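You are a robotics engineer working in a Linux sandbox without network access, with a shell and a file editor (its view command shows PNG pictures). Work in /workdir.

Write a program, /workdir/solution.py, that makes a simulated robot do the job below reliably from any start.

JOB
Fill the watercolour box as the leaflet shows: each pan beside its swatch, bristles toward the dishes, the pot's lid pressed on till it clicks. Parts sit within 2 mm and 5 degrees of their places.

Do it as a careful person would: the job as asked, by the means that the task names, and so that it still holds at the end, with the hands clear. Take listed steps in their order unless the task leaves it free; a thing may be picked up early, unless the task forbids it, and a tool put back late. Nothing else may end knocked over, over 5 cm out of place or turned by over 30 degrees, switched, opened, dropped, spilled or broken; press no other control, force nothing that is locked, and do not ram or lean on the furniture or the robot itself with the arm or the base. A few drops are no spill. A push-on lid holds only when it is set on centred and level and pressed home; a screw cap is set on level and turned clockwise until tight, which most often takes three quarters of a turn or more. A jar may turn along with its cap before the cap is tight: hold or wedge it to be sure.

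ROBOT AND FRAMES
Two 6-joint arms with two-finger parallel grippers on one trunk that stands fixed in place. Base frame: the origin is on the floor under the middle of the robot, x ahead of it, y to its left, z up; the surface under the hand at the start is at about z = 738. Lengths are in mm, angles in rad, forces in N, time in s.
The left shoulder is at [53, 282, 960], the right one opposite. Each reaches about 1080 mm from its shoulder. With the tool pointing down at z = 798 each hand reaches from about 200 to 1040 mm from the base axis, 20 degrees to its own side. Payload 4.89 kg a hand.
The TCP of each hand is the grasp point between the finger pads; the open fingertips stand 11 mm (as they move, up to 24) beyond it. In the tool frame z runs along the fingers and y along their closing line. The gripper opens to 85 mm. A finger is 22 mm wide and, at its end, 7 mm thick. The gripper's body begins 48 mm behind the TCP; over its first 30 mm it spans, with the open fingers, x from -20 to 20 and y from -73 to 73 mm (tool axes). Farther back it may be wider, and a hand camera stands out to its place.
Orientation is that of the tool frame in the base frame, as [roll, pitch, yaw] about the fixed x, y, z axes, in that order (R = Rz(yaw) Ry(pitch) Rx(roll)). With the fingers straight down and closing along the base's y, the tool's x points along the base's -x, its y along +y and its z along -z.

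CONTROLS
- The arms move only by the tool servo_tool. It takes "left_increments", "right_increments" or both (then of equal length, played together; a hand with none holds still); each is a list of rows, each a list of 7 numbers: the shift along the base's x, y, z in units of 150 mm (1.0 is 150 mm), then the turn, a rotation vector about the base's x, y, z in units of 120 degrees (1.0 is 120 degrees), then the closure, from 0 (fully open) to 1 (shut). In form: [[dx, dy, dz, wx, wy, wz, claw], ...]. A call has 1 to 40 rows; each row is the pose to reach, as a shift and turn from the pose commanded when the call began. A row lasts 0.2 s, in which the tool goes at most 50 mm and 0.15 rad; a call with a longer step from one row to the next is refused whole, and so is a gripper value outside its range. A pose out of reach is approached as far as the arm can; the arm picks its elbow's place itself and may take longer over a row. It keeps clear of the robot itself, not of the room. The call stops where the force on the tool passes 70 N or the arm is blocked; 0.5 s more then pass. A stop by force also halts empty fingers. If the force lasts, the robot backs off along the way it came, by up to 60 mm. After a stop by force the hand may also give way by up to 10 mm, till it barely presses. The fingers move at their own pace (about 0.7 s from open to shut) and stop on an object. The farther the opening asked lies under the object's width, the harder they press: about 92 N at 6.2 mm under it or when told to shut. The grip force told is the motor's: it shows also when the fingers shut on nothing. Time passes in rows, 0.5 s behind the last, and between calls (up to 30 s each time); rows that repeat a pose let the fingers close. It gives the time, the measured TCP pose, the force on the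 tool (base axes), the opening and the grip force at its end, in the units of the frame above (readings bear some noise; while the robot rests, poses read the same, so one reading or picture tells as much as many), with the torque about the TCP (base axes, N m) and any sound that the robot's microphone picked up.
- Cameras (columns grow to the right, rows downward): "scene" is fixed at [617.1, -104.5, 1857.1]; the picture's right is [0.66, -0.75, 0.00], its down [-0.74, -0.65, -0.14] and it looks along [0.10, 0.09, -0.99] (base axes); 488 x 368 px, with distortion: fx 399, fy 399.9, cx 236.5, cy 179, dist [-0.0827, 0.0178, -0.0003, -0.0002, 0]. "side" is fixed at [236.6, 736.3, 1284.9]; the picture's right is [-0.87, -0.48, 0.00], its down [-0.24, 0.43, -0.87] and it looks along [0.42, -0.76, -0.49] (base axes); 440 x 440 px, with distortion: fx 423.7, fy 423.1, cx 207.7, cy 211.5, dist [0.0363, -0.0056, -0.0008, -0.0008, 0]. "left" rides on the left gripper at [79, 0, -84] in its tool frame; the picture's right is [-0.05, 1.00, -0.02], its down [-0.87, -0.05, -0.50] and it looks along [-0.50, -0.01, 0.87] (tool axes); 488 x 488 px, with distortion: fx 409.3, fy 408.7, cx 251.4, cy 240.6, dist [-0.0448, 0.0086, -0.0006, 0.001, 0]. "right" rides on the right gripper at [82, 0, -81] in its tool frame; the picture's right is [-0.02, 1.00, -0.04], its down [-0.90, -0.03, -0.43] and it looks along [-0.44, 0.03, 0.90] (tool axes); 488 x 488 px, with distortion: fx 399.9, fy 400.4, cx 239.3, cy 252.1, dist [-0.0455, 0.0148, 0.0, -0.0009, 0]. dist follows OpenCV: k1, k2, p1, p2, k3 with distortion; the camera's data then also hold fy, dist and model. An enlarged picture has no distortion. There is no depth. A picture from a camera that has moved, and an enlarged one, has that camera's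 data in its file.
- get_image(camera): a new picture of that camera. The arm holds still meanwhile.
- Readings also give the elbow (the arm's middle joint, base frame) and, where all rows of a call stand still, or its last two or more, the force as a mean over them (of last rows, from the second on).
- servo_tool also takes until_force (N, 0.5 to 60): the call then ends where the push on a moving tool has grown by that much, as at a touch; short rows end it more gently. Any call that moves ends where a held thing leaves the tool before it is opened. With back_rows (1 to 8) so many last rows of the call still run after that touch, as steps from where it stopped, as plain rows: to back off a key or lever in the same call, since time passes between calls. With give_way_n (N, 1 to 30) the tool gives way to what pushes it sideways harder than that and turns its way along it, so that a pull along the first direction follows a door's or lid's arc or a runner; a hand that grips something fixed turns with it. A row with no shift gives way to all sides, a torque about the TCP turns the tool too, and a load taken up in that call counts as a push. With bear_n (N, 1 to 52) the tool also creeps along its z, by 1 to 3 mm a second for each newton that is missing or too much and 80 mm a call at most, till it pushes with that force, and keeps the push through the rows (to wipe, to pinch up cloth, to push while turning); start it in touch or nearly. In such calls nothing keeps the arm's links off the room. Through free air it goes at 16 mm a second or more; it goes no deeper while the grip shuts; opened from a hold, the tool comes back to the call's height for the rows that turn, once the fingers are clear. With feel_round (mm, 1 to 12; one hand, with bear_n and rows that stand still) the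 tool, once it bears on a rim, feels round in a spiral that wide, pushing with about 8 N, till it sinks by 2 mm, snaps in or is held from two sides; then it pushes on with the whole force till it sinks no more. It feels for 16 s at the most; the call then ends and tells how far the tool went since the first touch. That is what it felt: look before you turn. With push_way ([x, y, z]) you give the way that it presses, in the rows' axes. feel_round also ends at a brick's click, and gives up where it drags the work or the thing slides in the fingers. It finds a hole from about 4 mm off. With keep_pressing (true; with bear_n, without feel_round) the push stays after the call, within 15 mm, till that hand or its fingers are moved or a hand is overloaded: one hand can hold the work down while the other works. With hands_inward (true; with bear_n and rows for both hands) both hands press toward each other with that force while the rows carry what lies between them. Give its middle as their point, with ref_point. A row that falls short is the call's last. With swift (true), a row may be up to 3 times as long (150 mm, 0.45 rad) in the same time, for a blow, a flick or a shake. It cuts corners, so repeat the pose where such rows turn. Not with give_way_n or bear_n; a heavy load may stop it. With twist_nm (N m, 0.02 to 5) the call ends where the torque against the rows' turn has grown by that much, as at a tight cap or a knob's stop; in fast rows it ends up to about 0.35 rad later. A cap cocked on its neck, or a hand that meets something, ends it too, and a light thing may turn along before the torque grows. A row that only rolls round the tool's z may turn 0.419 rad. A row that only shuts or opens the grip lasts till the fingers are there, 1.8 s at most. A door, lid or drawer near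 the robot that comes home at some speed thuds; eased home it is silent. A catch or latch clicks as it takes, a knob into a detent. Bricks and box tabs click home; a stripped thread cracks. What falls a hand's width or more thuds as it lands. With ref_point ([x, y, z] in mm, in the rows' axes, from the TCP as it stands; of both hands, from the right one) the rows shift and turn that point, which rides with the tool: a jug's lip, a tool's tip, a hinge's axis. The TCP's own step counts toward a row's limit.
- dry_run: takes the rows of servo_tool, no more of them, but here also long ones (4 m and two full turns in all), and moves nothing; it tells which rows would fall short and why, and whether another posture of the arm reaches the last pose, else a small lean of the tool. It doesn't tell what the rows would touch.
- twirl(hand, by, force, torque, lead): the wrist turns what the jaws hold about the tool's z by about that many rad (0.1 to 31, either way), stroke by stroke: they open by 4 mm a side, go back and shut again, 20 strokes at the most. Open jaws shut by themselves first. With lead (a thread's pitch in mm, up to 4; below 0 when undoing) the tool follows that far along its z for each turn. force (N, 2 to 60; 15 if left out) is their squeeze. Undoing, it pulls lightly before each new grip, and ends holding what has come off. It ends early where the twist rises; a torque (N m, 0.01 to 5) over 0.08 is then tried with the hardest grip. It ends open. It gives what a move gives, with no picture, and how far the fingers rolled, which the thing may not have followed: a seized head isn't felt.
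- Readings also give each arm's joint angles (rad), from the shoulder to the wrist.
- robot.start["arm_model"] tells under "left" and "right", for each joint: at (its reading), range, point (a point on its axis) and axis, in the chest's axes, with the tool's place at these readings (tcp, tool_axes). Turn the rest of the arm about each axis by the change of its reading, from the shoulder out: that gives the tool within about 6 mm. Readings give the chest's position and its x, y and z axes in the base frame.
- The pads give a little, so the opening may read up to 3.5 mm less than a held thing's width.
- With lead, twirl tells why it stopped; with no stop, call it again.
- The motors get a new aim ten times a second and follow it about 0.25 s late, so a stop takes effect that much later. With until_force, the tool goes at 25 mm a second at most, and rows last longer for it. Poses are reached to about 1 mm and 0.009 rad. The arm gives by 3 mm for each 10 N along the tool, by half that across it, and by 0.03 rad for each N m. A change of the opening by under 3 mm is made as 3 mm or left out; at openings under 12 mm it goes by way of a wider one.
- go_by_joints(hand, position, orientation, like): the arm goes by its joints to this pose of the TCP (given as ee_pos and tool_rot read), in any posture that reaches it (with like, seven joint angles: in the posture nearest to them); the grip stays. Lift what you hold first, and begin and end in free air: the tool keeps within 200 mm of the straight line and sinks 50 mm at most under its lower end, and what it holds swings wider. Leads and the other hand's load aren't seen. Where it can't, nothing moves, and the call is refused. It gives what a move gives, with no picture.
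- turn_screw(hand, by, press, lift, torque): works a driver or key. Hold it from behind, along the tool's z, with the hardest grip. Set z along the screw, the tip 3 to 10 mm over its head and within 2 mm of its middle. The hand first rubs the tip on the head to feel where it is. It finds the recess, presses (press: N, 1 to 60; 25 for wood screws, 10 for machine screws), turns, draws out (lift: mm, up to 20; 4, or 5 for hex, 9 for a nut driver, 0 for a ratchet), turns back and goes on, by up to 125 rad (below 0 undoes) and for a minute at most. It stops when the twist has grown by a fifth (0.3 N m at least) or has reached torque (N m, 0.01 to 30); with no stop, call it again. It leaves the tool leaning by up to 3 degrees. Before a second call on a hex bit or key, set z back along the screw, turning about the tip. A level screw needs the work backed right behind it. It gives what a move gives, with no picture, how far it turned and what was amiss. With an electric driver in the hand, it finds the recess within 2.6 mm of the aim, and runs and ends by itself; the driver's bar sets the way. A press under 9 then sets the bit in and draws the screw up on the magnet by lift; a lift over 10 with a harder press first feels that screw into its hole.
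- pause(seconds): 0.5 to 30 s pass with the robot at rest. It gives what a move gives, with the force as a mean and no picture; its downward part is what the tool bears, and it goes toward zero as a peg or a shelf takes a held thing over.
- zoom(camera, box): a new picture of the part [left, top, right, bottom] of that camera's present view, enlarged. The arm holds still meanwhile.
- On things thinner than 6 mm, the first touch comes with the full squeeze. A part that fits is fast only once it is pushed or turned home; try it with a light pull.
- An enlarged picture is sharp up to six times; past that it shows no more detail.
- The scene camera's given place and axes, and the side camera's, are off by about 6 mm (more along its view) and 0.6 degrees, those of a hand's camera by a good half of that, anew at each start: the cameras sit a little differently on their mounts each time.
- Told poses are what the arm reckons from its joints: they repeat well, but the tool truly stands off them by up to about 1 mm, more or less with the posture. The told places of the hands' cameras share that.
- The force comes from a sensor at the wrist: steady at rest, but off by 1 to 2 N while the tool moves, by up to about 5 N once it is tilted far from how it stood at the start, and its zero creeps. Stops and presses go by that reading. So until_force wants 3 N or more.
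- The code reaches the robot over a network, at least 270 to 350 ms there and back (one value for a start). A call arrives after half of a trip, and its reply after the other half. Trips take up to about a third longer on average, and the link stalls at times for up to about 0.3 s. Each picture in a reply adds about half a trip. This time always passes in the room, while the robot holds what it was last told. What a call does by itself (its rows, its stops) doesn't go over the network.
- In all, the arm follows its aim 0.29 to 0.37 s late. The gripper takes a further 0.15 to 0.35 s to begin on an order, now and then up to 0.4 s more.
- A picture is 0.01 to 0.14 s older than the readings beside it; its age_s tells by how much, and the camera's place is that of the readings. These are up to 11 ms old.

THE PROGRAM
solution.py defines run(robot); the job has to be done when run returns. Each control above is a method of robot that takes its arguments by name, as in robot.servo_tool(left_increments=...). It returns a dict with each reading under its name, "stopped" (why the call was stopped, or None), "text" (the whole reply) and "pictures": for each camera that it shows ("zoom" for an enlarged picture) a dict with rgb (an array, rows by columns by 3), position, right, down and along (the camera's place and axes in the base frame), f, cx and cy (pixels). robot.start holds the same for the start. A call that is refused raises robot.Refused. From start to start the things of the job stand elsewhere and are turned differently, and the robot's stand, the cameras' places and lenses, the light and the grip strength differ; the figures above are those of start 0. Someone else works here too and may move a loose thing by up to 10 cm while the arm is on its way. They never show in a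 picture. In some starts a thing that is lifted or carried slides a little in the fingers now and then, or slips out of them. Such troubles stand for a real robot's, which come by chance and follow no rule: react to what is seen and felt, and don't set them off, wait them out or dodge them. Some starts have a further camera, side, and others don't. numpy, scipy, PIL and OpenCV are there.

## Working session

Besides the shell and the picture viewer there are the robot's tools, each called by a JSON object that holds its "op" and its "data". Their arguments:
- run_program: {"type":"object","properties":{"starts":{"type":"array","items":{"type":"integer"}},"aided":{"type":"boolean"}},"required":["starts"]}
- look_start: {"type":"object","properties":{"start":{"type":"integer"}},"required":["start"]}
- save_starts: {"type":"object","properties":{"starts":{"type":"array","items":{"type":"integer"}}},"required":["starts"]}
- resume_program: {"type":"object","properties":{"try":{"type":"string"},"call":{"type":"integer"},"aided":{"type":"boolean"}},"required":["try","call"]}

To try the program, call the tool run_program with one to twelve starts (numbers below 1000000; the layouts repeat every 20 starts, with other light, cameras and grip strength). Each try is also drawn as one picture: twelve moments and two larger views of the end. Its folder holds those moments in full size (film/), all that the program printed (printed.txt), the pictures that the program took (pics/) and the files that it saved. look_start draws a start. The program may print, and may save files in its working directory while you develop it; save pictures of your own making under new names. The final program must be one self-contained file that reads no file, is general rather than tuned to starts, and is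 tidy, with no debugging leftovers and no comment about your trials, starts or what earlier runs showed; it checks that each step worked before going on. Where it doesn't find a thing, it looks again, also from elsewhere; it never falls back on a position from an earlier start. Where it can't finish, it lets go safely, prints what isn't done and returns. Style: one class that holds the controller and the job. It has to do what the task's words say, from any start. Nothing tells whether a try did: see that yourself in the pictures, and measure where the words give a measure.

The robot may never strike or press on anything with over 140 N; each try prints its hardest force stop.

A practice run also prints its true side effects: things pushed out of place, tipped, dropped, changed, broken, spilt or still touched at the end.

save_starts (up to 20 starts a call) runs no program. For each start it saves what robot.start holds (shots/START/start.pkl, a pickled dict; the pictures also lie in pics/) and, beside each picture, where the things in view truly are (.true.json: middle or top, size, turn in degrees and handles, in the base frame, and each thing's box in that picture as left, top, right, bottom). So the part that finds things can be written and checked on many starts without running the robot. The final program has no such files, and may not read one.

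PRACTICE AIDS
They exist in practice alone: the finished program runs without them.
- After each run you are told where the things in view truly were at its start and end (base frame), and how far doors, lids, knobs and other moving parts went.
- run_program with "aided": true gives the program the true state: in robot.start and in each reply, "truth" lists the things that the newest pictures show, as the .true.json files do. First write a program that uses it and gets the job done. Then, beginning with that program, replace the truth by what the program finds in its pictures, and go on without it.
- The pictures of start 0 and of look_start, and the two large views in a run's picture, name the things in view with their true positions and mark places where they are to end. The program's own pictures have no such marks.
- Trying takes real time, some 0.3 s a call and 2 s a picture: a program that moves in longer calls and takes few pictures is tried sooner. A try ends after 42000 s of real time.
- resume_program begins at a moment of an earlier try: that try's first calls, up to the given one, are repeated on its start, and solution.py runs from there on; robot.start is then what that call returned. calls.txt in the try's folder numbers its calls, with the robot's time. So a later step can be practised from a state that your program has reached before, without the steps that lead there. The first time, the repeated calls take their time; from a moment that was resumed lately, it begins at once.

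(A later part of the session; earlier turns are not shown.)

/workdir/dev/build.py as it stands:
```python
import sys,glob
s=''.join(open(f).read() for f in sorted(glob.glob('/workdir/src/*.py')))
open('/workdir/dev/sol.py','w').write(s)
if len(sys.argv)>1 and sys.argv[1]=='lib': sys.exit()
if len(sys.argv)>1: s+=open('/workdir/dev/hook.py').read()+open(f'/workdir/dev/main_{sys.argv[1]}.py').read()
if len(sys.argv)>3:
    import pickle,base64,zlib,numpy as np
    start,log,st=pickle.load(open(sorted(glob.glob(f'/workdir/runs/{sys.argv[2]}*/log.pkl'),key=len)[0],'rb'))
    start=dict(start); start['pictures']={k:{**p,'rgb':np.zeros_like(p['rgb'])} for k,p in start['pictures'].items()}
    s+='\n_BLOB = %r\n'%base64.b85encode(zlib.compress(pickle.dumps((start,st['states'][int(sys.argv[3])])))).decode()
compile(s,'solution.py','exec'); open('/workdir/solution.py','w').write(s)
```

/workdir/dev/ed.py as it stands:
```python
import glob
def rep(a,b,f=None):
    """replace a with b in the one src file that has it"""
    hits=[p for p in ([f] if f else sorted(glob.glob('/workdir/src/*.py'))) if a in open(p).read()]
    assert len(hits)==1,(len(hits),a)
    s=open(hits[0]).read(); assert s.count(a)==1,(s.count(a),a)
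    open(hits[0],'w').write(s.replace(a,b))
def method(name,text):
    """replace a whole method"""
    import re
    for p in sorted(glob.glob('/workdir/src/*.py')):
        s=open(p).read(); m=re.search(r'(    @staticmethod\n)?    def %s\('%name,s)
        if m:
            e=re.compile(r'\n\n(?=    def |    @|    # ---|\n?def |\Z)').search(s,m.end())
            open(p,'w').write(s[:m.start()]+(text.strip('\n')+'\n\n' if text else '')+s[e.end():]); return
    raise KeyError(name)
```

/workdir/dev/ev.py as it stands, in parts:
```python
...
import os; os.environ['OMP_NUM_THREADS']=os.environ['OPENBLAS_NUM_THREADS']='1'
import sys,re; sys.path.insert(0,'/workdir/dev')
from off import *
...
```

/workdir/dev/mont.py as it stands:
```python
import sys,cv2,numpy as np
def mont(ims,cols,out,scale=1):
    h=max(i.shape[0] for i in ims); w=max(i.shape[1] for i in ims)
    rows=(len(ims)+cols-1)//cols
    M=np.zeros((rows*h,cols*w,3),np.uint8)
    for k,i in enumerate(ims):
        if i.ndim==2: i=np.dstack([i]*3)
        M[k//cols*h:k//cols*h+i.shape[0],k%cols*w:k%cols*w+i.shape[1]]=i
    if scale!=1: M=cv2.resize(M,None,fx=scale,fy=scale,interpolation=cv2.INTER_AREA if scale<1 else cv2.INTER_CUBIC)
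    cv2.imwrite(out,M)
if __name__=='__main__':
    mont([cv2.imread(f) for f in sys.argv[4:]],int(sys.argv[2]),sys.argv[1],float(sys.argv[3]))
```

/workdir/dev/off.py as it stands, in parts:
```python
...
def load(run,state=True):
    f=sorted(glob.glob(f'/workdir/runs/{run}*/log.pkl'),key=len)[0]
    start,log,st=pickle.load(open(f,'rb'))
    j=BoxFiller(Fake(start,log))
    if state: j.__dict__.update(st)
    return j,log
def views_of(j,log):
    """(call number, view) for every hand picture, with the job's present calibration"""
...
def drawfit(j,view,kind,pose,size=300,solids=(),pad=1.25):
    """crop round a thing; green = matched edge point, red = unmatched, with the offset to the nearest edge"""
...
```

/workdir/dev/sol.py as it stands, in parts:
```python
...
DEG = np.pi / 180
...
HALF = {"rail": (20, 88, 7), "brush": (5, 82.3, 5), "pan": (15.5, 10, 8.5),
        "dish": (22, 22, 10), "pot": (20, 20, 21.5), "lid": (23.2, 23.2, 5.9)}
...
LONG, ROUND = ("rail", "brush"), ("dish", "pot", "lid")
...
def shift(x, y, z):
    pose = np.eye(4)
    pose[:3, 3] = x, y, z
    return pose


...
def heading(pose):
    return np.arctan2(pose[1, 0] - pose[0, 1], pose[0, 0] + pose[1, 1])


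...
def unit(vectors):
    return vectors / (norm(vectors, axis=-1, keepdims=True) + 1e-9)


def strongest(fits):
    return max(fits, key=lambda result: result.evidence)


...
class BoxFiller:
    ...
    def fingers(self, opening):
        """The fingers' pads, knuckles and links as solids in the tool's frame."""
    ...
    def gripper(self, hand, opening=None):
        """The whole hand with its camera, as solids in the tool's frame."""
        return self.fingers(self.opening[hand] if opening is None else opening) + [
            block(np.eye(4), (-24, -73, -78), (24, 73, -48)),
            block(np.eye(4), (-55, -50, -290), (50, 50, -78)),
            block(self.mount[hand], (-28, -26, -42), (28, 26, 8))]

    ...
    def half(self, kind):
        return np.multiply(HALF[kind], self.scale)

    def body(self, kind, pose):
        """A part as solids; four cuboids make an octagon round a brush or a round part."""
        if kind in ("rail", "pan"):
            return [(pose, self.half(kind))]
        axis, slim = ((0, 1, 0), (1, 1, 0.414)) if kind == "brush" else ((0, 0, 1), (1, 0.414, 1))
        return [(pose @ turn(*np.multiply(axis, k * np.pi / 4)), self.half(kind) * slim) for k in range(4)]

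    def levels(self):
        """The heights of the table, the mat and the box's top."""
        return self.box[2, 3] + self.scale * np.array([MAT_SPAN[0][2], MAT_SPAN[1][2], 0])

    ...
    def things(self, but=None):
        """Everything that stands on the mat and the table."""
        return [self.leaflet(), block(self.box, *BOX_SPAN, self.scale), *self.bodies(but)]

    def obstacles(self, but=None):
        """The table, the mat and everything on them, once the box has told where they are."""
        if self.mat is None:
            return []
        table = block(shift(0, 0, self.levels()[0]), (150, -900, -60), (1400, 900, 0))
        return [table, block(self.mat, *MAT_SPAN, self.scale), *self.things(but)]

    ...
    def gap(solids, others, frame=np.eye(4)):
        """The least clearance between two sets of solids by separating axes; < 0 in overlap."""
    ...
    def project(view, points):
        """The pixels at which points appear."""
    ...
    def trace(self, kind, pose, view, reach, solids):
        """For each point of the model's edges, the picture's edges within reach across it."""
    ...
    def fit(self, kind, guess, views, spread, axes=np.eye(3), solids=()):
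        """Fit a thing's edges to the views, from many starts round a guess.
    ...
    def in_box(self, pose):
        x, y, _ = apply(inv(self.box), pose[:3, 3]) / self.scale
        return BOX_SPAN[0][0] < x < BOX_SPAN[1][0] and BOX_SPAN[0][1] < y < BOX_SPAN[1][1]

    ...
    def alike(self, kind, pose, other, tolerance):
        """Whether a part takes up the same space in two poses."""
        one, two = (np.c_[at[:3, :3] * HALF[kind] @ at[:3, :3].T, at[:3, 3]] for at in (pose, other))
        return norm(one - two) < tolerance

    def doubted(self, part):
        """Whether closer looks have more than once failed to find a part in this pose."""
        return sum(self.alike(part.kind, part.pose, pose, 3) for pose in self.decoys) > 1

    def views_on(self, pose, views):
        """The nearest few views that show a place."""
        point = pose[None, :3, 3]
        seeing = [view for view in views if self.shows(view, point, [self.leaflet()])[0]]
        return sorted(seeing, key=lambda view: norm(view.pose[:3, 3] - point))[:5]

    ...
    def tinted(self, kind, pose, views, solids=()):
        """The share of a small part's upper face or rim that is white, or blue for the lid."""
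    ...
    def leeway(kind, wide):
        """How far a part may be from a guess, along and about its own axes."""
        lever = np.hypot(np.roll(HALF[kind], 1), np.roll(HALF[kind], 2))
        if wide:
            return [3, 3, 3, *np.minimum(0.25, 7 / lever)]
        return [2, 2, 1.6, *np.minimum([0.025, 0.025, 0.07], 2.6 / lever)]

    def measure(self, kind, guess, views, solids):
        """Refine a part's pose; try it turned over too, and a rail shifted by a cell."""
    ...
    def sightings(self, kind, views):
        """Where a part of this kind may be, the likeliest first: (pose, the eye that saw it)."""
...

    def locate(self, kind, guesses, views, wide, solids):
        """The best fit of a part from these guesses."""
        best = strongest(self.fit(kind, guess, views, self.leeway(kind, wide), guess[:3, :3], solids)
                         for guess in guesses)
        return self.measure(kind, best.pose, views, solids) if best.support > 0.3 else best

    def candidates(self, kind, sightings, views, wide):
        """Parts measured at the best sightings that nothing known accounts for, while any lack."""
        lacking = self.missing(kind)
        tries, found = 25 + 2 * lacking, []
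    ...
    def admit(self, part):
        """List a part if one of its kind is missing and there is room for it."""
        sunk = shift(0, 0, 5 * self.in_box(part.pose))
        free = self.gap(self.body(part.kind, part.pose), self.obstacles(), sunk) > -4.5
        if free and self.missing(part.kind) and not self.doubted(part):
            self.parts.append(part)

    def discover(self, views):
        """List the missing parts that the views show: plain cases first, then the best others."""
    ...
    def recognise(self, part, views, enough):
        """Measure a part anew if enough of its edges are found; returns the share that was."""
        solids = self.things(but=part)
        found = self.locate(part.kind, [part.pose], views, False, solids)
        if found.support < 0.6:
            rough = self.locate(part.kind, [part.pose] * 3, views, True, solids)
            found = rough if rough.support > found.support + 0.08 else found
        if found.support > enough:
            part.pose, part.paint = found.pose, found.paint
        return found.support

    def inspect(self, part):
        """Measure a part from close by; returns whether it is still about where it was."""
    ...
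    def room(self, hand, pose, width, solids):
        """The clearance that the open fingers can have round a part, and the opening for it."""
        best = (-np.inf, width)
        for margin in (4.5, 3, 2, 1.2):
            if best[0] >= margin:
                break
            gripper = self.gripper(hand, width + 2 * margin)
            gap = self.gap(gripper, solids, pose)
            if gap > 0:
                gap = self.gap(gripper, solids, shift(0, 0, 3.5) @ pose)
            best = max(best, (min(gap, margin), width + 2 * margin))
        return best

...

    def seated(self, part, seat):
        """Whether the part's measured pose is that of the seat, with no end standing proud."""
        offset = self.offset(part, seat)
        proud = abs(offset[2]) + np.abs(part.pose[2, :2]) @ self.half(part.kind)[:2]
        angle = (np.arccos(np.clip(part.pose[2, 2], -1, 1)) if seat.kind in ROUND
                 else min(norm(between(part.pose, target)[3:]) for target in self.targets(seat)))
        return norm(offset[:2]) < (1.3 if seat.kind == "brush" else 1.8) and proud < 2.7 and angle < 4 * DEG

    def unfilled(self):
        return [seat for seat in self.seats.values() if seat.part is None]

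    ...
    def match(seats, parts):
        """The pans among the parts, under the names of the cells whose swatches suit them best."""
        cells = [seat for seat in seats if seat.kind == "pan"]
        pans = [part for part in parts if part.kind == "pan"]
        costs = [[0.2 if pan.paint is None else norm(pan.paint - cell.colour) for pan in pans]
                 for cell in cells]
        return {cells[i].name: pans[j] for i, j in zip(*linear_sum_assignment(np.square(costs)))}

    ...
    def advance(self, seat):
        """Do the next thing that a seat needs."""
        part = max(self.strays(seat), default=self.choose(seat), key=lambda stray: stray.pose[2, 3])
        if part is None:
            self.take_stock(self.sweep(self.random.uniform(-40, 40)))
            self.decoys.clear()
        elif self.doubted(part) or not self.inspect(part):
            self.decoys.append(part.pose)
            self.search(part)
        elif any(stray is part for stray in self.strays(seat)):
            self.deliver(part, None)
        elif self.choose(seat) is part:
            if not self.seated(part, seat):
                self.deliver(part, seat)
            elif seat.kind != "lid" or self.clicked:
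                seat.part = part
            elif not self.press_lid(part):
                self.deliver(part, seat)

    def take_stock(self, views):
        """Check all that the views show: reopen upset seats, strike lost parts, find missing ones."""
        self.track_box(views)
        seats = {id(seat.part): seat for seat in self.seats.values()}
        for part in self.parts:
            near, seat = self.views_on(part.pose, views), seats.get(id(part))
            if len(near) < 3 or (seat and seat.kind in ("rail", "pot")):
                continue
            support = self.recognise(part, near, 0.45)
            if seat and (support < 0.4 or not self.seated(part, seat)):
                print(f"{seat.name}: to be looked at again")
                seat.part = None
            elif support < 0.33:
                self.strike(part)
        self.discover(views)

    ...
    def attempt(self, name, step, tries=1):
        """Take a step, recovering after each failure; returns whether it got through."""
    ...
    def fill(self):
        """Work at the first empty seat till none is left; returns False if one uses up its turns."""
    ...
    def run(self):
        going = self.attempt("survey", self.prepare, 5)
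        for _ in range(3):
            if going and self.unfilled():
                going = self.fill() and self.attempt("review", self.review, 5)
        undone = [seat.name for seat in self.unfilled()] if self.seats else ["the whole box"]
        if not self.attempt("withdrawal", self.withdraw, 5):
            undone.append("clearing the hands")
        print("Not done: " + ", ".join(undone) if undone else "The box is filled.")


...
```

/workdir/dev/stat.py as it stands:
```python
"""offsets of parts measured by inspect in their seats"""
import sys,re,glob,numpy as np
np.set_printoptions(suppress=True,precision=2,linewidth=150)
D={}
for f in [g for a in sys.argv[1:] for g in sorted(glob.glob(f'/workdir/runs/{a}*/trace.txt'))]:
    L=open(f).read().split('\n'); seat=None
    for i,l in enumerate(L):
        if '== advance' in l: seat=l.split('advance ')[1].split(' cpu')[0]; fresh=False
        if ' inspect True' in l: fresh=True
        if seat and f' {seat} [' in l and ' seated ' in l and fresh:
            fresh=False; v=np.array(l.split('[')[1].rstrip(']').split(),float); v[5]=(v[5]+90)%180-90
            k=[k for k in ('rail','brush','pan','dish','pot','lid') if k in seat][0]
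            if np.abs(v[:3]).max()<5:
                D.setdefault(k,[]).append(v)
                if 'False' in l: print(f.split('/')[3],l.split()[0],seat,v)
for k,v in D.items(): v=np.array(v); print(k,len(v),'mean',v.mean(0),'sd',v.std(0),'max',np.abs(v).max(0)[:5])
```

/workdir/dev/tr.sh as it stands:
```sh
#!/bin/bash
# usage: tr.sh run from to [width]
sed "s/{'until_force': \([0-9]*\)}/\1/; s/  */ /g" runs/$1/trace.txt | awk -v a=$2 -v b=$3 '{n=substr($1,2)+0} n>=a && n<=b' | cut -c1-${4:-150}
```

```bash
cd /workdir
cat > /tmp/e.py <<'E'
import sys; sys.path.insert(0,'/workdir/dev')
from ed import *
method('seated','''
    def seated(self, part, seat):
        """Whether the part's measured pose is that of the seat, with no end standing proud."""
        offset, yaw = self.offset(part, seat), heading(inv(self.box) @ part.pose)
        proud = offset[2] + np.abs(part.pose[2, :2]) @ self.half(part.kind)[:2]
        level = part.pose[2, 2] > np.cos(8 * DEG) and -4 < proud < 2.7
        if seat.kind == "brush":
            return level and norm(offset[:2]) < 1.4 and abs(yaw) < 4 * DEG
        return level and norm(offset[:2]) < 1.8 and (seat.kind in ROUND or abs(np.sin(yaw)) < 4 * DEG)
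''')
rep('''        costs = [[0.2 if pan.paint is None else norm(pan.paint - cell.colour) for pan in pans]
                 for cell in cells]
        return {cells[i].name: pans[j] for i, j in zip(*linear_sum_assignment(np.square(costs)))}''',
'''        costs = np.minimum(0.27, [[0.2 if pan.paint is None else norm(pan.paint - cell.colour)
                                   for pan in pans] for cell in cells])
        return {cells[i].name: pans[j] for i, j in zip(*linear_sum_assignment(costs ** 2))}''')
rep('''            support = self.recognise(part, near, 0.45)
            if seat and (support < 0.4 or not self.seated(part, seat)):
''','''            known, support = part.pose, self.recognise(part, near, 0.45)
            if seat and support > 0.4 and self.seated(part, seat):
                part.pose = known
            elif seat:
''')
rep('''        going = self.attempt("survey", self.prepare, 5)
        for _ in range(3):
            if going and self.unfilled():
                going = self.fill() and self.attempt("review", self.review, 5)
''','''        going, reviewed = self.attempt("survey", self.prepare, 5), None
        while going and self.fill() and reviewed != len(self.tried_grips):
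            going, reviewed = self.attempt("review", self.review, 5), len(self.tried_grips)
''')
E
python /tmp/e.py; dev/tr.sh 016_start4 494 545 150 | grep -v "seated\| fit \|settle\|PRINT\|recover" | head -40
```

```text
#497 t=928 discover [('pan', 669, 53, 781, -1, 0, 45, 0.74)] missing {}
#497 t=928 == advance far pan 4 cpu 98
#501 t=937 inspect True pan [668.9 52.8 780.2 0.7 -0.3 45.2] [0.46 0.29 0.25]
#501 t=937 pick right pan cost 0.3 w 19.9 open 28.9 [ 669. 52.5 804.9 179.3 0.3 -134.8] -> [ 699.2 146. 807.5 -180. 0. -175.8]
#504 t=944 move right 7 free left [-0.5 0.2 -0.3] F [-0.9, -0.7, 0.1] []
#505 t=946 jaws right 14.9 -> 19.8 34.0 F [-1.0, -1.0, 0.1]
#509 t=953 move right 7 free left [-0.6 0.5 -0.3] F [-0.3, -0.3, 0.1] []
#511 t=958 move right 8 stopped left [-0.4 -0.1 -4.2] F [-0.6, -0.6, 0.7] []
#512 t=960 jaws right 28.9 -> 28.8 0.0 F [-0.6, -0.5, 0.2]
#513 t=962 == advance far pan 4 cpu 98
#517 t=968 inspect True pan [699.2 146.3 782.6 0.4 0.6 4.2] [0.48 0.3 0.25]
#517 t=968 == advance far pan 1 cpu 99
#521 t=975 inspect True pan [683.6 -51.2 763.1 -0.2 0.3 59.2] [0.26 0.62 0.28]
#521 t=975 pick right pan cost 0.4 w 19.9 open 28.9 [ 683.6 -51. 787.7 -179.8 -0.3 -120.8] -> [ 692.9 229.3 807.5 -180. 0. -175.8]
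#524 t=983 move right 7 free left [0.1 0.6 0.3] F [-0.5, -1.4, 0.1] []
#526 t=986 jaws right 14.9 -> 19.8 33.1 F [-0.8, -0.3, -0.1]
#527 DROP far pan 1
#528 t=992 FAIL advance the pan slipped out of the fingers
#529 t=994 search pan [691.4 203.3 816.6 0.1 0.4 9.3]
#529 t=994 strike pan [691.4 203.3 816.6 0.1 0.4 9.3]
#540 t=1014 discover [('pan', 698, 176, 788, -89, 12, 4, 0.72)] missing {}
#540 t=1014 == advance far pan 1 cpu 102
#544 t=1024 inspect True pan [697.5 175.3 788.2 -90.1 13.5 4. ] [0.2 0.42 0.22]
#544 t=1024 pick left pan cost 10.3 w 30.8 open 39.8 [ 697.2 193.9 805.1 -174.6 47. 97.6] -> [542.3 78. 781.4 180. -45. 154.1]
```

```bash
cd /workdir && dev/tr.sh 016_start4 545 625 140 | grep "pick\b\|jaws\|inspect True\|move" | grep -v " fit " | head -24; cat > /tmp/a.py <<'E'
import sys; sys.path.insert(0,'/workdir/dev')
from off import *
j,log=load('016_start4'); V=[v for v in views_of(j,log) if 541<=v.call<=566]
print([v.call for v in V])
mont([v.rgb[...,::-1] for v in V[:8]],4,'v/a.png',0.75)
E
python /tmp/a.py
```

```text
#547 t=1034 move left 7 free left [-0.1 -0.1 0.2] F [-3.5, 1.3, -0.8] []
#548 t=1040 jaws left 25.8 -> 33.6 34.8 F [-1.4, 3.4, 1.1]
#549 t=1042 jaws left 38.6 -> 38.4 0.0 F [-3.4, 0.6, -0.8]
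#554 t=1053 inspect True pan [697.2 175.1 788.5 -90. 13.2 2. ] [0.21 0.44 0.23]
#554 t=1053 pick left pan cost 11.3 w 30.8 open 39.8 [ 700.6 191.5 805.7 -163.9 34.9 101.4] -> [ 548.6 2.7 779.7 -180. -54. 154.1]
#557 t=1063 move left 7 free left [-0.2 0.1 0.2] F [-2.6, 0.7, -0.5] []
#558 t=1069 jaws left 25.8 -> 34.9 44.2 F [-0.4, 0.9, 0.1]
#559 t=1071 jaws left 39.9 -> 40.3 0.0 F [-2.5, 0.6, -0.8]
#564 t=1082 inspect True pan [695.3 175.2 788.3 -90.3 13.3 3. ] [0.2 0.44 0.23]
#564 t=1082 pick left pan cost 10.5 w 30.8 open 39.8 [696.5 193.7 804.9 169.3 -45.9 -79.5] -> [512.7 92.4 781.4 180. 45. 154.1]
#567 t=1094 move left 7 free left [ 0.1 -0.1 -0.3] F [-3.4, 0.7, -0.5] []
#568 t=1100 jaws left 25.8 -> 34.9 42.3 F [-0.7, 1.9, -0.3]
#569 t=1102 jaws left 39.9 -> 40.3 0.1 F [-3.3, 0.8, -1.0]
#574 t=1113 inspect True pan [694. 175. 788.7 -90.1 13.2 3.1] [0.2 0.42 0.22]
#574 t=1113 pick left pan cost 9.7 w 30.8 open 39.8 [694.9 194.4 803.5 167.3 -54.6 -76.7] -> [514.3 91.6 782.6 180. 36. 154.1]
#577 t=1125 move left 7 free left [ 0.6 0. -0.5] F [-3.3, 1.6, -0.8] []
#578 t=1131 jaws left 25.8 -> 34.9 44.5 F [-1.7, 2.4, -0.3]
#579 t=1133 jaws left 39.9 -> 39.7 0.0 F [-4.0, 0.8, -1.1]
#584 t=1144 inspect True pan [692.2 174.6 788.5 -89.8 13.2 3.8] [0.21 0.42 0.22]
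#584 t=1144 pick left pan cost 16.1 w 30.8 open 39.8 [ 693.1 193. 805.1 -169.5 45.6 101.1] -> [547.6 3.2 781.4 180. -45. 154.1]
#587 t=1155 move left 7 free left [0.1 0. 0.4] F [-3.1, 0.7, -0.7] []
#588 t=1161 jaws left 25.8 -> 34.9 41.2 F [-1.0, 2.1, -0.6]
#589 t=1163 jaws left 39.9 -> 40.3 0.1 F [-3.1, 0.8, -0.7]
#594 t=1174 inspect True pan [690.7 174.5 788.7 -90.1 13.2 4. ] [0.2 0.43 0.22]
[542, 544, 546, 552, 554, 556, 562, 564, 566]
```

View /workdir/v/a.png

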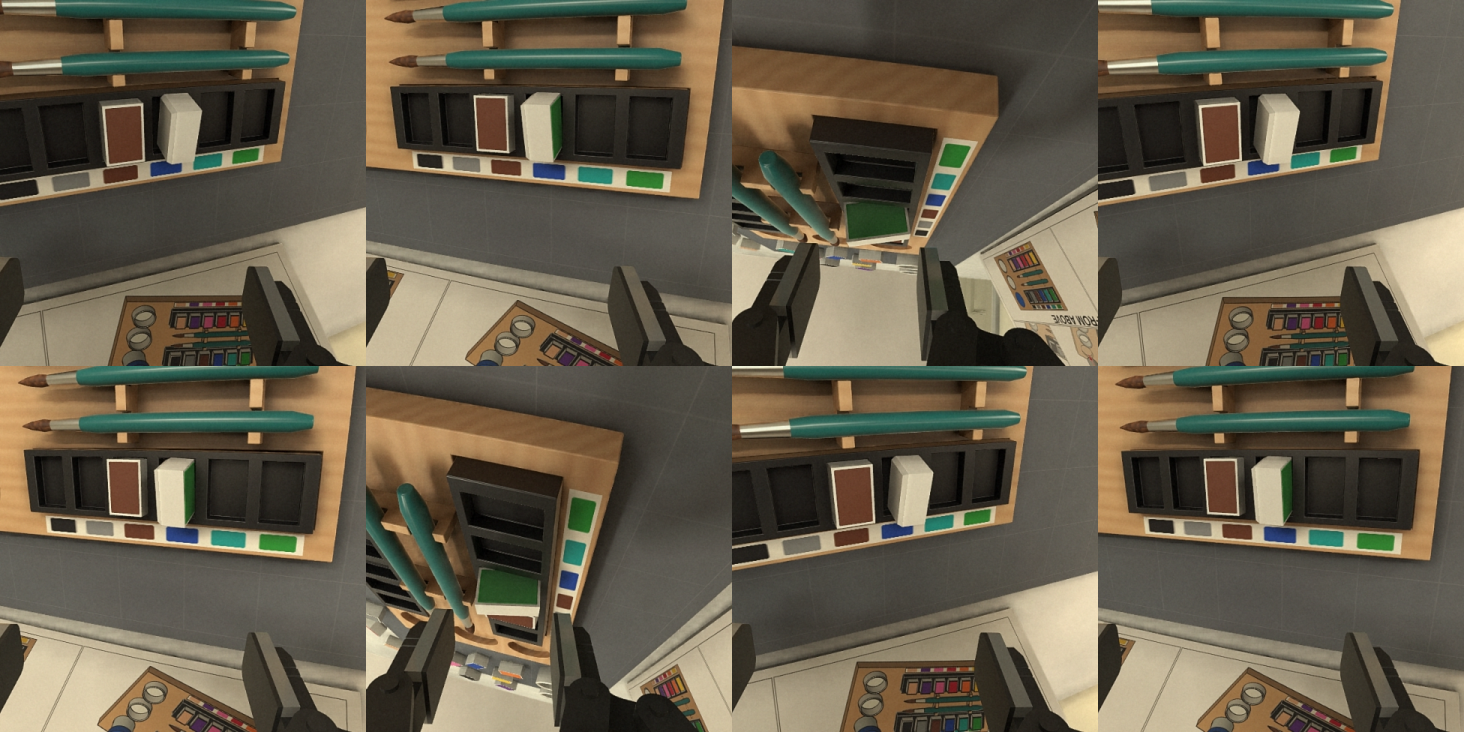

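```bash
cd /workdir && cat > /tmp/e.py <<'E'
import sys; sys.path.insert(0,'/workdir/dev')
from ed import *
rep("gripper = self.gripper(hand, width + 2 * margin)\n","gripper = self.gripper(hand, width + 2 * margin) + self.fingers(width)[:2]\n")
E
python /tmp/e.py; python dev/sm.py 016_start9; python dev/sm.py 016_start14;  dev/tr.sh 016_start14 236 285 140 | grep "pick\b\|jaws\|inspect True\|FAIL\|DROP" | grep -v " fit " | head -14; dev/tr.sh 016_start9 591 880 150 | grep "pick\b\|inspect \(True\|False\)\|FAIL\|DROP\|discover\|strike" | grep -v " fit " | head -40
```

```text
016_start9 nr#148:iPDsiPi fb#199:iPDsiPi nb#247:iPDsiPi fp4#295:iPDsiPi fp1#339:iPDsiPiPi fp5#437:iPDsiPi np2#537:XsiPDsiPi np3#591:iPDSSSsiP(NOCLOSE)iP(slip)?S np3#903:siPiPiPi np5#1031:iPDsiPi np6#1072:iPDsiPi md#1112:iPDsiPi nd#1152:iPDsi lid#1198:iPDsiPiis
016_start14 nr#145:iPDsiPi fb#196:iPDsiPi nb#244:iPDsiP(MOVED)iP(NOCLOSE)iP(slip)?s fb#309:iPXsiPi fp4#392:iiiPiPi fp2#453:iPDSS?s fp6#715:iPDsiPi np4#756:iPD?s np2#834:iPDsiP(NOTIN)iiPiPi md#1008:iPD?s fp4#1029:i md#1033:i nd#1037:iPD?s pot#1103:iPDsiPiPiPi lid#1181:iPD???s fp4#1203:iPii fp5#1227:i np6#1231:i lid#1235:iPii?s fp3#1274:i?s fp6#1290:i?s
#237 t=480 jaws left 18.4 -> 18.3 0.1 F [0.6, -0.4, 0.5]
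#244 t=494 inspect True brush [803.2 -23.3 777.5 0. -0. 4.1] None
#250 t=505 inspect True brush [728.6 200.7 761.7 -4.3 0. 179.4] None
#250 t=505 pick left brush cost 1.8 w 9.4 open 18.4 [728.3 167.4 779.1 180. 4.3 -90.6] -> [778. 6.1 797.2 180. 0. 94.1]
#254 t=516 jaws left 4.4 -> 9.2 25.3 F [0.4, -0.4, 0.3]
#255 DROP near brush
#256 t=523 FAIL advance the brush slipped out of the fingers
#273 t=563 inspect True brush [799.2 -23.1 785.3 0.5 0. 4.2] None
#273 t=563 pick left brush cost 2.2 w 9.4 open 18.4 [796.9 8.5 805.4 180. -0.5 94.2] -> [778. 6.3 797.2 180. 0. 94. ]
#275 t=568 FAIL advance the brush is no longer where it was
#281 t=580 inspect True brush [799.3 -23.4 784.8 1.5 0. 4.5] None
#281 t=580 pick right brush cost 3.8 w 9.4 open 18.4 [796.9 7.9 805.4 180. 1.5 -85.5] -> [778.1 6. 797.2 180. 0. -86. ]
#591 t=1244 inspect True pan [623.6 7.7 784.1 -0. -0.2 175.3] [0.96 0.63 0.26]
#595 t=1252 inspect True pan [ 425.3 -337. 754.5 -0.7 -0.1 109.1] [0.81 0.27 0.21]
#595 t=1252 pick right pan cost 0.6 w 30.3 open 39.3 [ 425. -337.1 778.7 179.9 0.7 -160.9] -> [ 620.8 -20.3 807.7 -180. 0. -95. ]
#600 DROP near pan 3
#601 t=1266 FAIL advance the pan slipped out of the fingers
#602 t=1269 strike pan [598.8 -55.3 818.3 -0.2 -0.1 167.5]
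#612 t=1284 discover [] missing {'pan': 1}
#689 t=1418 discover [] missing {'pan': 1}
#766 t=1563 discover [] missing {'pan': 1}
#843 t=1705 discover [('pan', 707, -80, 799, -173, 0, 174, 0.42)] missing {}
#851 t=1753 inspect True pan [ 708.7 -81.5 785.2 -177.6 11. 175. ] None
#851 t=1753 pick left pan cost 6.3 w 30.3 open 39.3 [704.2 -80.1 809.1 169. 2.4 84.6] -> [532.7 -96.5 788.8 180. 0. 145. ]
#855 t=1769 FAIL advance the fingers did not close on the pan
#860 t=1779 inspect True pan [ 711.4 -80.3 782.7 -177.7 10.5 175.3] None
#860 t=1779 pick left pan cost 11.7 w 30.3 open 39.3 [ 706.4 -78.8 810.5 -169.5 -2.3 -95.1] -> [532.7 -96.5 792.8 180. 0. 145. ]
#865 t=1796 FAIL advance the pan slipped out of the fingers
#866 t=1798 strike pan [ 711.3 -80.7 803.9 -177.7 10.3 175.3]
#876 t=1813 discover [] missing {'pan': 1}
```

```bash
cd /workdir && for r in 1 2 3 4 9 14 16 34; do grep "discover.*missing {'" runs/016_start$r/trace.txt | sed "s/t=[0-9]* //; s/^/$r /" | cut -c1-110; done; cat > dev/lost.py <<'E'
"""replay one discover() of a logged run: lost.py run call [kind]"""
from off import *
def setup(run,c):
    j,log=load(run); st=j.states; prev=max(k for k in st if 0<k<c); j.__dict__.update(st[-c]); j.stand=getattr(j,'stand',[])
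    V=[v for v in views_of(j,log[:c]) if v.call>prev and not v.zoom and v.reading[v.hand+'_width']>80]
    V=V if len(V)>15 else V[-5:]
    T={}
    for v in V:
        for t in log[v.call-1][2].get('truth',[]): T[tuple(t['centre'])]=t
    T=[t for m,t in T.items() if not any(norm(p.pose[:3,3]-m)<5 for p in j.parts)]
    return j,V,T
def crops(j,V,point,n=4,r=60):
    out=[]
    for v in j.views_on(shift(*point),V)[:n]:
        px=j.project(v,np.array(point,float)); out.append(cv2.resize(cv2.getRectSubPix(v.rgb[...,::-1].copy(),(2*r,2*r),tuple(px)),(240,240),interpolation=cv2.INTER_CUBIC))
    return out+[np.zeros((240,240,3),np.uint8)]*(n-len(out))
E
cat > /tmp/a.py <<'E'
import sys; sys.path.insert(0,'/workdir/dev')
from lost import *
import re
ims=[]
for r in (1,2,3,4,9,14,16,34):
    last=None
    for l in open(f'runs/016_start{r}/trace.txt'):
        if 'discover' in l:
            if "missing {'" in l and not last:
                c=int(l.split()[0][1:]); j,V,T=setup(f'016_start{r}',c)
                print(r,c,len(V),[(t['name'],t['centre'],t['tilt'],t['yaw']) for t in T])
                if T: ims+=crops(j,V,T[0]['centre'],3,140 if 'rail' in T[0]['name'] else 50)
            last="missing {'" in l
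mont(ims,6,'v/a.png')
E
python /tmp/a.py
```

```text
1 #193 discover [] missing {'rail': 1}
1 #488 discover [] missing {'brush': 1}
3 #170 discover [('rail', 690, 375, 762, 0, 0, 25, 0.68)] missing {'rail': 1}
4 #372 discover [] missing {'brush': 1}
4 #1220 discover [] missing {'lid': 1}
9 #612 discover [] missing {'pan': 1}
9 #689 discover [] missing {'pan': 1}
9 #766 discover [] missing {'pan': 1}
9 #876 discover [] missing {'pan': 1}
14 #474 discover [] missing {'pan': 1}
14 #551 discover [] missing {'pan': 1}
16 #194 discover [] missing {'rail': 1}
1 193 5 [('pan rail', [787.0, 31.0, 776.0], 16, 126.0)]
1 488 5 []
3 170 5 [('pan rail', [760.0, 96.0, 781.0], 0, 97.0), ('pan rail', [691.0, 374.0, 763.0], 0, 115.0)]
4 372 5 []
4 1220 5 []
9 612 5 [('red paint pan', [564.0, -88.0, 774.0], 90, 177.0)]
9 876 5 [('red paint pan', [565.0, -88.0, 774.0], 90, 177.0)]
14 474 5 [('teal paint pan', [838.0, -59.0, 779.0], 28, 74.0)]
16 194 5 [('pan rail', [783.0, 176.0, 781.0], 16, 129.0)]
```

View /workdir/v/a.png

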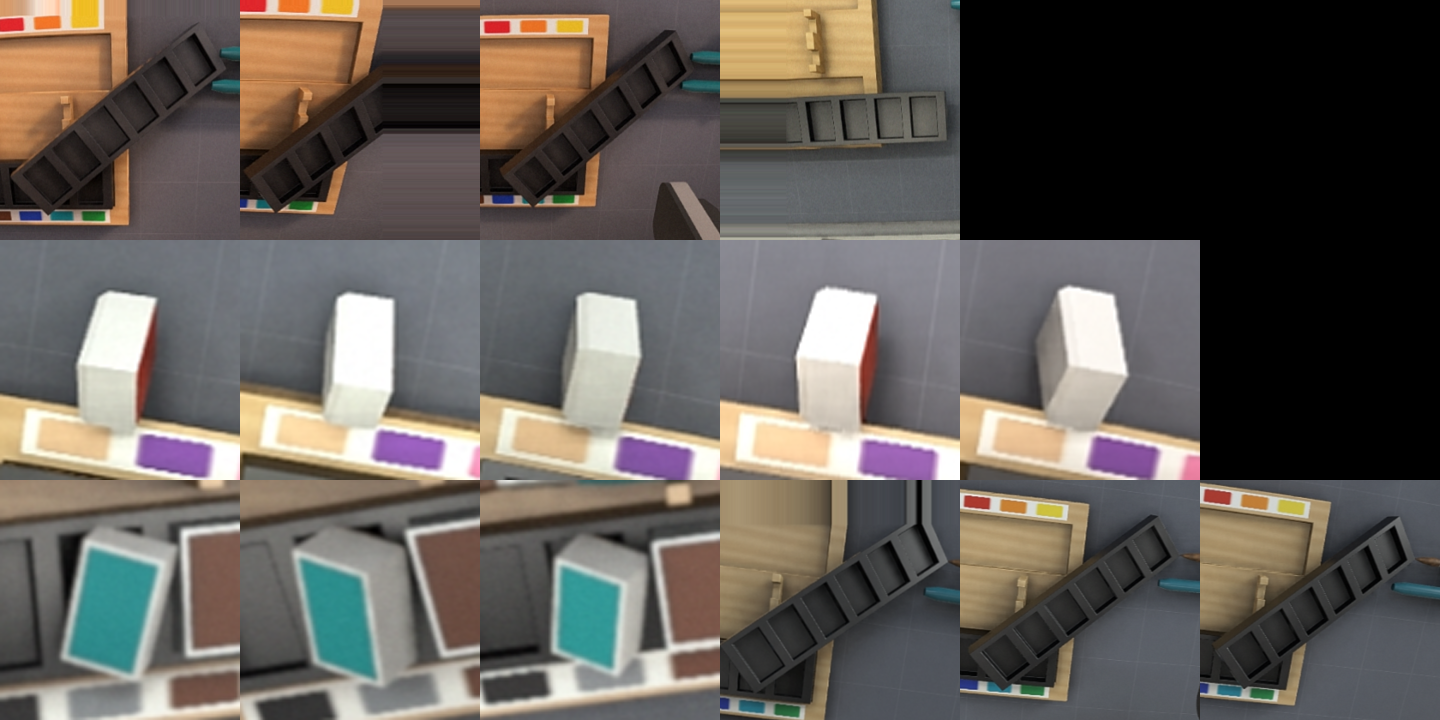

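```bash
cd /workdir && cat >> dev/lost.py <<'E'
def why(run,c,kind,at=None):
    j,V,T=setup(run,c); at=np.array(T[0]['centre'] if at is None else at,float); S=j.sightings(kind,V)
    off=lambda pose,eye: norm(np.cross(at-eye,unit(pose[:3,3]-eye)))
    near=[(i,rpy(p).round().tolist()) for i,(p,e) in enumerate(S) if off(p,e)<12]
    print(run,c,at,'sightings',len(S),'near',near[:7])
    f=j.locate; n=[0,0]
    def g(k,G,views,w,s):
        r=f(k,G,views,w,s); n[w]+=1
        if min(norm(q[:3,3]-at) for q in G)<18: print('   W'[3*0+w*3:4*w+1-w],len(G),len(views),rpy(r.pose).round(),'%.2f %.0f tint %.2f'%(r.support,r.evidence,j.tinted(k,r.pose,views,s)))
        return r
    j.locate=g; had=len(j.parts); t=time.time(); j.discover(V); print('  tries',n,'%.0fs'%(time.time()-t),[(p.kind,rpy(p.pose).round().tolist(),round(p.support,2)) for p in j.parts[had:]])
if __name__=='__main__':
    for a in sys.argv[1:]:
        r,c,k,*at=a.split(','); why(r,int(c),k,at or None)
E
cd dev && python lost.py 016_start9,612,pan 016_start14,474,pan 016_start1,193,rail
```

```text
016_start9 612 [564. -88. 774.] sightings 130 near [(6, [557.0, -88.0, 766.0, -84.0, 90.0, 0.0]), (7, [562.0, -87.0, 761.0, 90.0, 0.0, 176.0]), (43, [573.0, -88.0, 766.0, -84.0, 90.0, 0.0]), (54, [570.0, -94.0, 761.0, 90.0, 0.0, 20.0]), (66, [560.0, -94.0, 761.0, 90.0, 0.0, 156.0])]
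  1 5 [555. -87. 769.  76.  88. 160.] 0.16 -91 tint 0.88
  2 5 [563. -89. 763.  89.   6. 176.] 0.27 -37 tint 0.91
W 21 5 [571. -89. 774. -91.  48.  -4.] 0.42 35 tint 1.00
  tries [27, 8] 21s []
016_start14 474 [838. -59. 779.] sightings 75 near [(1, [838.0, -62.0, 781.0, 0.0, 0.0, 163.0]), (33, [841.0, -47.0, 783.0, 90.0, 0.0, 0.0])]
  3 5 [840. -61. 774.   0.  -1. 168.] 0.28 -38 tint 0.92
W 21 5 [839. -59. 779. -26. -15. 171.] 0.53 125 tint 0.98
  tries [6, 6] 11s [('pan', [839.0, -59.0, 779.0, -26.0, -15.0, 171.0], 0.53)]
016_start1 193 [787.  31. 776.] sightings 7 near [(0, [788.0, 28.0, 779.0, 0.0, 0.0, 37.0]), (1, [788.0, 26.0, 779.0, 0.0, 0.0, 44.0])]
  5 4 [791.  23. 747.   0.  -0.  36.] 0.25 -28 tint 1.00
  5 4 [801.  33. 747.   0.   1.  42.] 0.32 -8 tint 1.00
W 27 4 [786.  31. 774. -13.   9.  35.] 0.68 263 tint 1.00
W 27 4 [786.  31. 774. -13.   9.  35.] 0.68 264 tint 1.00
  tries [7, 6] 26s []/workdir/dev/lost.py:30: UserWarning: Gimbal lock detected. Setting third angle to zero since it is not possible to uniquely determine all angles.
  r,c,k,*at=a.split(','); why(r,int(c),k,at or None)
```

```bash
cd /workdir && cat > /tmp/a.py <<'E'
import sys; sys.path.insert(0,'/workdir/dev')
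from lost import *
j,V,T=setup('016_start1',193)
P=shift(786,31,774); P[:3,:3]=Rotation.from_euler('xyz',[-13,9,35],degrees=True).as_matrix()
print(j.levels(),rpy(inv(j.box)@P),j.in_box(P),T)
for s in j.obstacles():
    g=j.gap(j.body('rail',P),[s])
    if g<2: print(round(g,1),rpy(inv(j.box)@s[0]),s[1])
print([rpy(d) for d in j.decoys])
E
python /tmp/a.py
```

```text
[736.63 746.29 763.68] [ -5.44  92.08  10.32 -13.     9.    36.41] True [{'name': 'pan rail', 'centre': [787.0, 31.0, 776.0], 'size': [171.0, 39.0, 14.0], 'yaw': 126.0, 'tilt': 16, 'foot_top_z': [746.0, 805.0]}]
-0.7 [  1.15 -38.19 -22.22   0.     0.     0.11] [155.51 387.33   4.83]
1.6 [  0.   -38.64  -8.69   0.     0.     0.  ] [ 82.1  135.23   8.69]
-2.4 [ 0.   53.9  12.22  0.    0.    0.  ] [6.47 2.9  3.53]
-2.2 [19.32 53.9  12.22  0.    0.    0.  ] [2.7  2.9  3.53]
0.2 [-24.84 238.4   -5.48   0.23   0.   177.58] [ 4.83 79.5   2.  ]
0.8 [-24.84 238.4   -5.48   0.32  45.   177.81] [ 4.83 79.5   2.  ]
0.2 [-24.84 238.4   -5.48 179.68  45.    -2.65] [ 4.83 79.5   2.  ]
-3.6 [-48.86 237.8   -4.83   0.92   0.   179.9 ] [ 4.83 79.5   2.  ]
-6.2 [ -48.86  237.8    -4.83    1.3    44.99 -179.18] [ 4.83 79.5   2.  ]
-6.3 [-48.86 237.8   -4.83  90.    89.08 -90.1 ] [ 4.83 79.5   2.  ]
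-6.3 [-48.86 237.8   -4.83 178.7   44.99  -1.02] [ 4.83 79.5   2.  ]
-1.6 [45.93 -0.4   1.69  0.03  0.12  0.19] [19.32 85.    6.76]
[]
```

```bash
cd /workdir && cat > /tmp/e.py <<'E'
import sys; sys.path.insert(0,'/workdir/dev')
from ed import *
method('locate','''
    def locate(self, kind, guesses, views, wide, solids):
        """The best fit of a part from these guesses; a wide search goes on from there."""
        for _ in range(3 if wide else 1):
            best = strongest(self.fit(kind, guess, views, self.leeway(kind, wide), guess[:3, :3], solids)
                             for guess in guesses)
            guesses = [best.pose] * 3
        return self.measure(kind, best.pose, views, solids) if best.support > 0.3 else best
''')
rep("[part.pose] * 3, views, True","[part.pose], views, True")
method('doubted','''
    def doubted(self, part):
        """Whether a part has the place of another, or one where close looks have kept failing."""
        return (sum(self.alike(part.kind, part.pose, pose, 3) for pose in self.decoys) > 1
                or any(norm(other.pose[:3, 3] - part.pose[:3, 3]) < 1.3 * min(HALF[part.kind])
                       for other in self.parts if other is not part and other.kind == part.kind))
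''')
rep('''        free = self.gap(self.body(part.kind, part.pose), self.obstacles(), sunk) > -4.5
''','''        middle = [(pose, np.minimum(half, 50)) for pose, half in self.body(part.kind, part.pose)]
        free = self.gap(middle, self.obstacles(), sunk) > -4.5
''')
rep("elif self.doubted(part) or not self.inspect(part):","elif not self.inspect(part) or self.doubted(part):")
E
python /tmp/e.py; cd dev;  python -W ignore lost.py 016_start9,612,pan 016_start9,876,pan 016_start14,474,pan 016_start1,193,rail 016_start16,194,rail
```

```text
016_start9 612 [564. -88. 774.] sightings 130 near [(6, [557.0, -88.0, 766.0, -84.0, 90.0, 0.0]), (7, [562.0, -87.0, 761.0, 90.0, 0.0, 176.0]), (43, [573.0, -88.0, 766.0, -84.0, 90.0, 0.0]), (54, [570.0, -94.0, 761.0, 90.0, 0.0, 20.0]), (66, [560.0, -94.0, 761.0, 90.0, 0.0, 156.0])]
  1 5 [555. -87. 769.  76.  88. 160.] 0.16 -91 tint 0.88
  2 5 [563. -89. 763.  89.   6. 176.] 0.27 -37 tint 0.91
W 21 5 [571. -89. 774. -90.  47.  -3.] 0.41 33 tint 1.00
  tries [27, 12] 30s []
016_start9 876 [565. -88. 774.] sightings 121 near [(11, [559.0, -89.0, 766.0, -98.0, 90.0, 0.0]), (12, [562.0, -90.0, 761.0, 90.0, 0.0, 176.0]), (27, [561.0, -84.0, 761.0, 90.0, 0.0, 10.0])]
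  tries [8, 7] 15s []
016_start14 474 [838. -59. 779.] sightings 75 near [(1, [838.0, -62.0, 781.0, 0.0, 0.0, 163.0]), (33, [841.0, -47.0, 783.0, 90.0, 0.0, 0.0])]
  3 5 [840. -61. 774.   0.  -1. 168.] 0.28 -38 tint 0.92
W 21 5 [839. -59. 779. -27. -15. 171.] 0.53 125 tint 0.99
  tries [6, 6] 13s [('pan', [839.0, -59.0, 779.0, -27.0, -15.0, 171.0], 0.53)]
016_start1 193 [787.  31. 776.] sightings 7 near [(0, [788.0, 28.0, 779.0, 0.0, 0.0, 37.0]), (1, [788.0, 26.0, 779.0, 0.0, 0.0, 44.0])]
  5 4 [791.  23. 747.   0.  -0.  36.] 0.25 -28 tint 1.00
  5 4 [801.  33. 747.   0.   1.  42.] 0.32 -8 tint 1.00
W 27 4 [786.  31. 774. -13.   9.  35.] 0.68 264 tint 1.00
  tries [7, 1] 9s [('rail', [786.0, 31.0, 774.0, -13.0, 9.0, 35.0], 0.68)]
016_start16 194 [783. 176. 781.] sightings 9 near [(0, [790.0, 180.0, 755.0, 0.0, 0.0, 45.0]), (1, [781.0, 173.0, 786.0, 0.0, 0.0, 42.0]), (5, [786.0, 173.0, 786.0, 0.0, 0.0, 38.0])]
  4 5 [783. 176. 779.  -5.  -2.  42.] 0.36 8 tint 1.00
  5 5 [782. 175. 783.  -5.  -3.  42.] 0.36 8 tint 1.00
  5 5 [785. 175. 755.   0.  -1.  39.] 0.26 -35 tint 1.00
W 28 5 [783. 176. 780. -13.  10.  37.] 0.78 420 tint 1.00
  tries [9, 1] 12s [('rail', [783.0, 176.0, 780.0, -13.0, 10.0, 37.0], 0.78)]
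```

```bash
cd /workdir && cat > /tmp/a.py <<'E'
import sys; sys.path.insert(0,'/workdir/dev')
from lost import *
j,V,T=setup('016_start9',612); print(T,j.levels())
def P(*a):
    p=shift(*a[:3]); p[:3,:3]=Rotation.from_euler('xyz',a[3:],degrees=True).as_matrix(); return p
near=j.views_on(P(564,-88,774,0,0,0),V); F=[]
for pitch in range(0,180,15):
    g=P(564,-88,774,-90,pitch,-3); f=j.fit('pan',g,near,j.leeway('pan',True),g[:3,:3],j.things()); F.append(f); print(pitch,rpy(f.pose).round(),round(f.support,2),round(f.evidence))
b=strongest(F)
mont([drawfit(j,v,'pan',q,280,j.things(),1.6) for q in (b.pose,P(571,-89,774,-90,47,-3)) for v in near],5,'v/a.png')
E
python -W ignore /tmp/a.py
```

```text
[{'name': 'red paint pan', 'centre': [564.0, -88.0, 774.0], 'size': [20.0, 30.0, 16.0], 'yaw': 177.0, 'tilt': 90, 'foot_top_z': [756.0, 791.0]}] [746.41 756.18 773.78]
0 [564. -89. 774. -84.  20.  -2.] 0.29 -33
15 [564. -89. 774. -84.  21.  -2.] 0.29 -33
30 [565. -88. 770. -92.  37.  -1.] 0.31 -20
45 [565. -88. 770. -92.  38.  -1.] 0.32 -17
60 [564. -89. 768. -91.  44.  -7.] 0.35 1
75 [571. -89. 774. -90.  47.  -3.] 0.42 35
90 [566. -88. 773. -82.  75.   8.] 0.25 -48
105 [564. -88. 775.  91.  45. 178.] 0.55 122
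120 [564. -88. 775.  91.  45. 178.] 0.54 122
135 [564. -88. 775.  92.  45. 178.] 0.54 121
150 [564. -88. 775.  91.  45. 178.] 0.54 120
165 [564. -88. 775.  91.  45. 178.] 0.54 121
```

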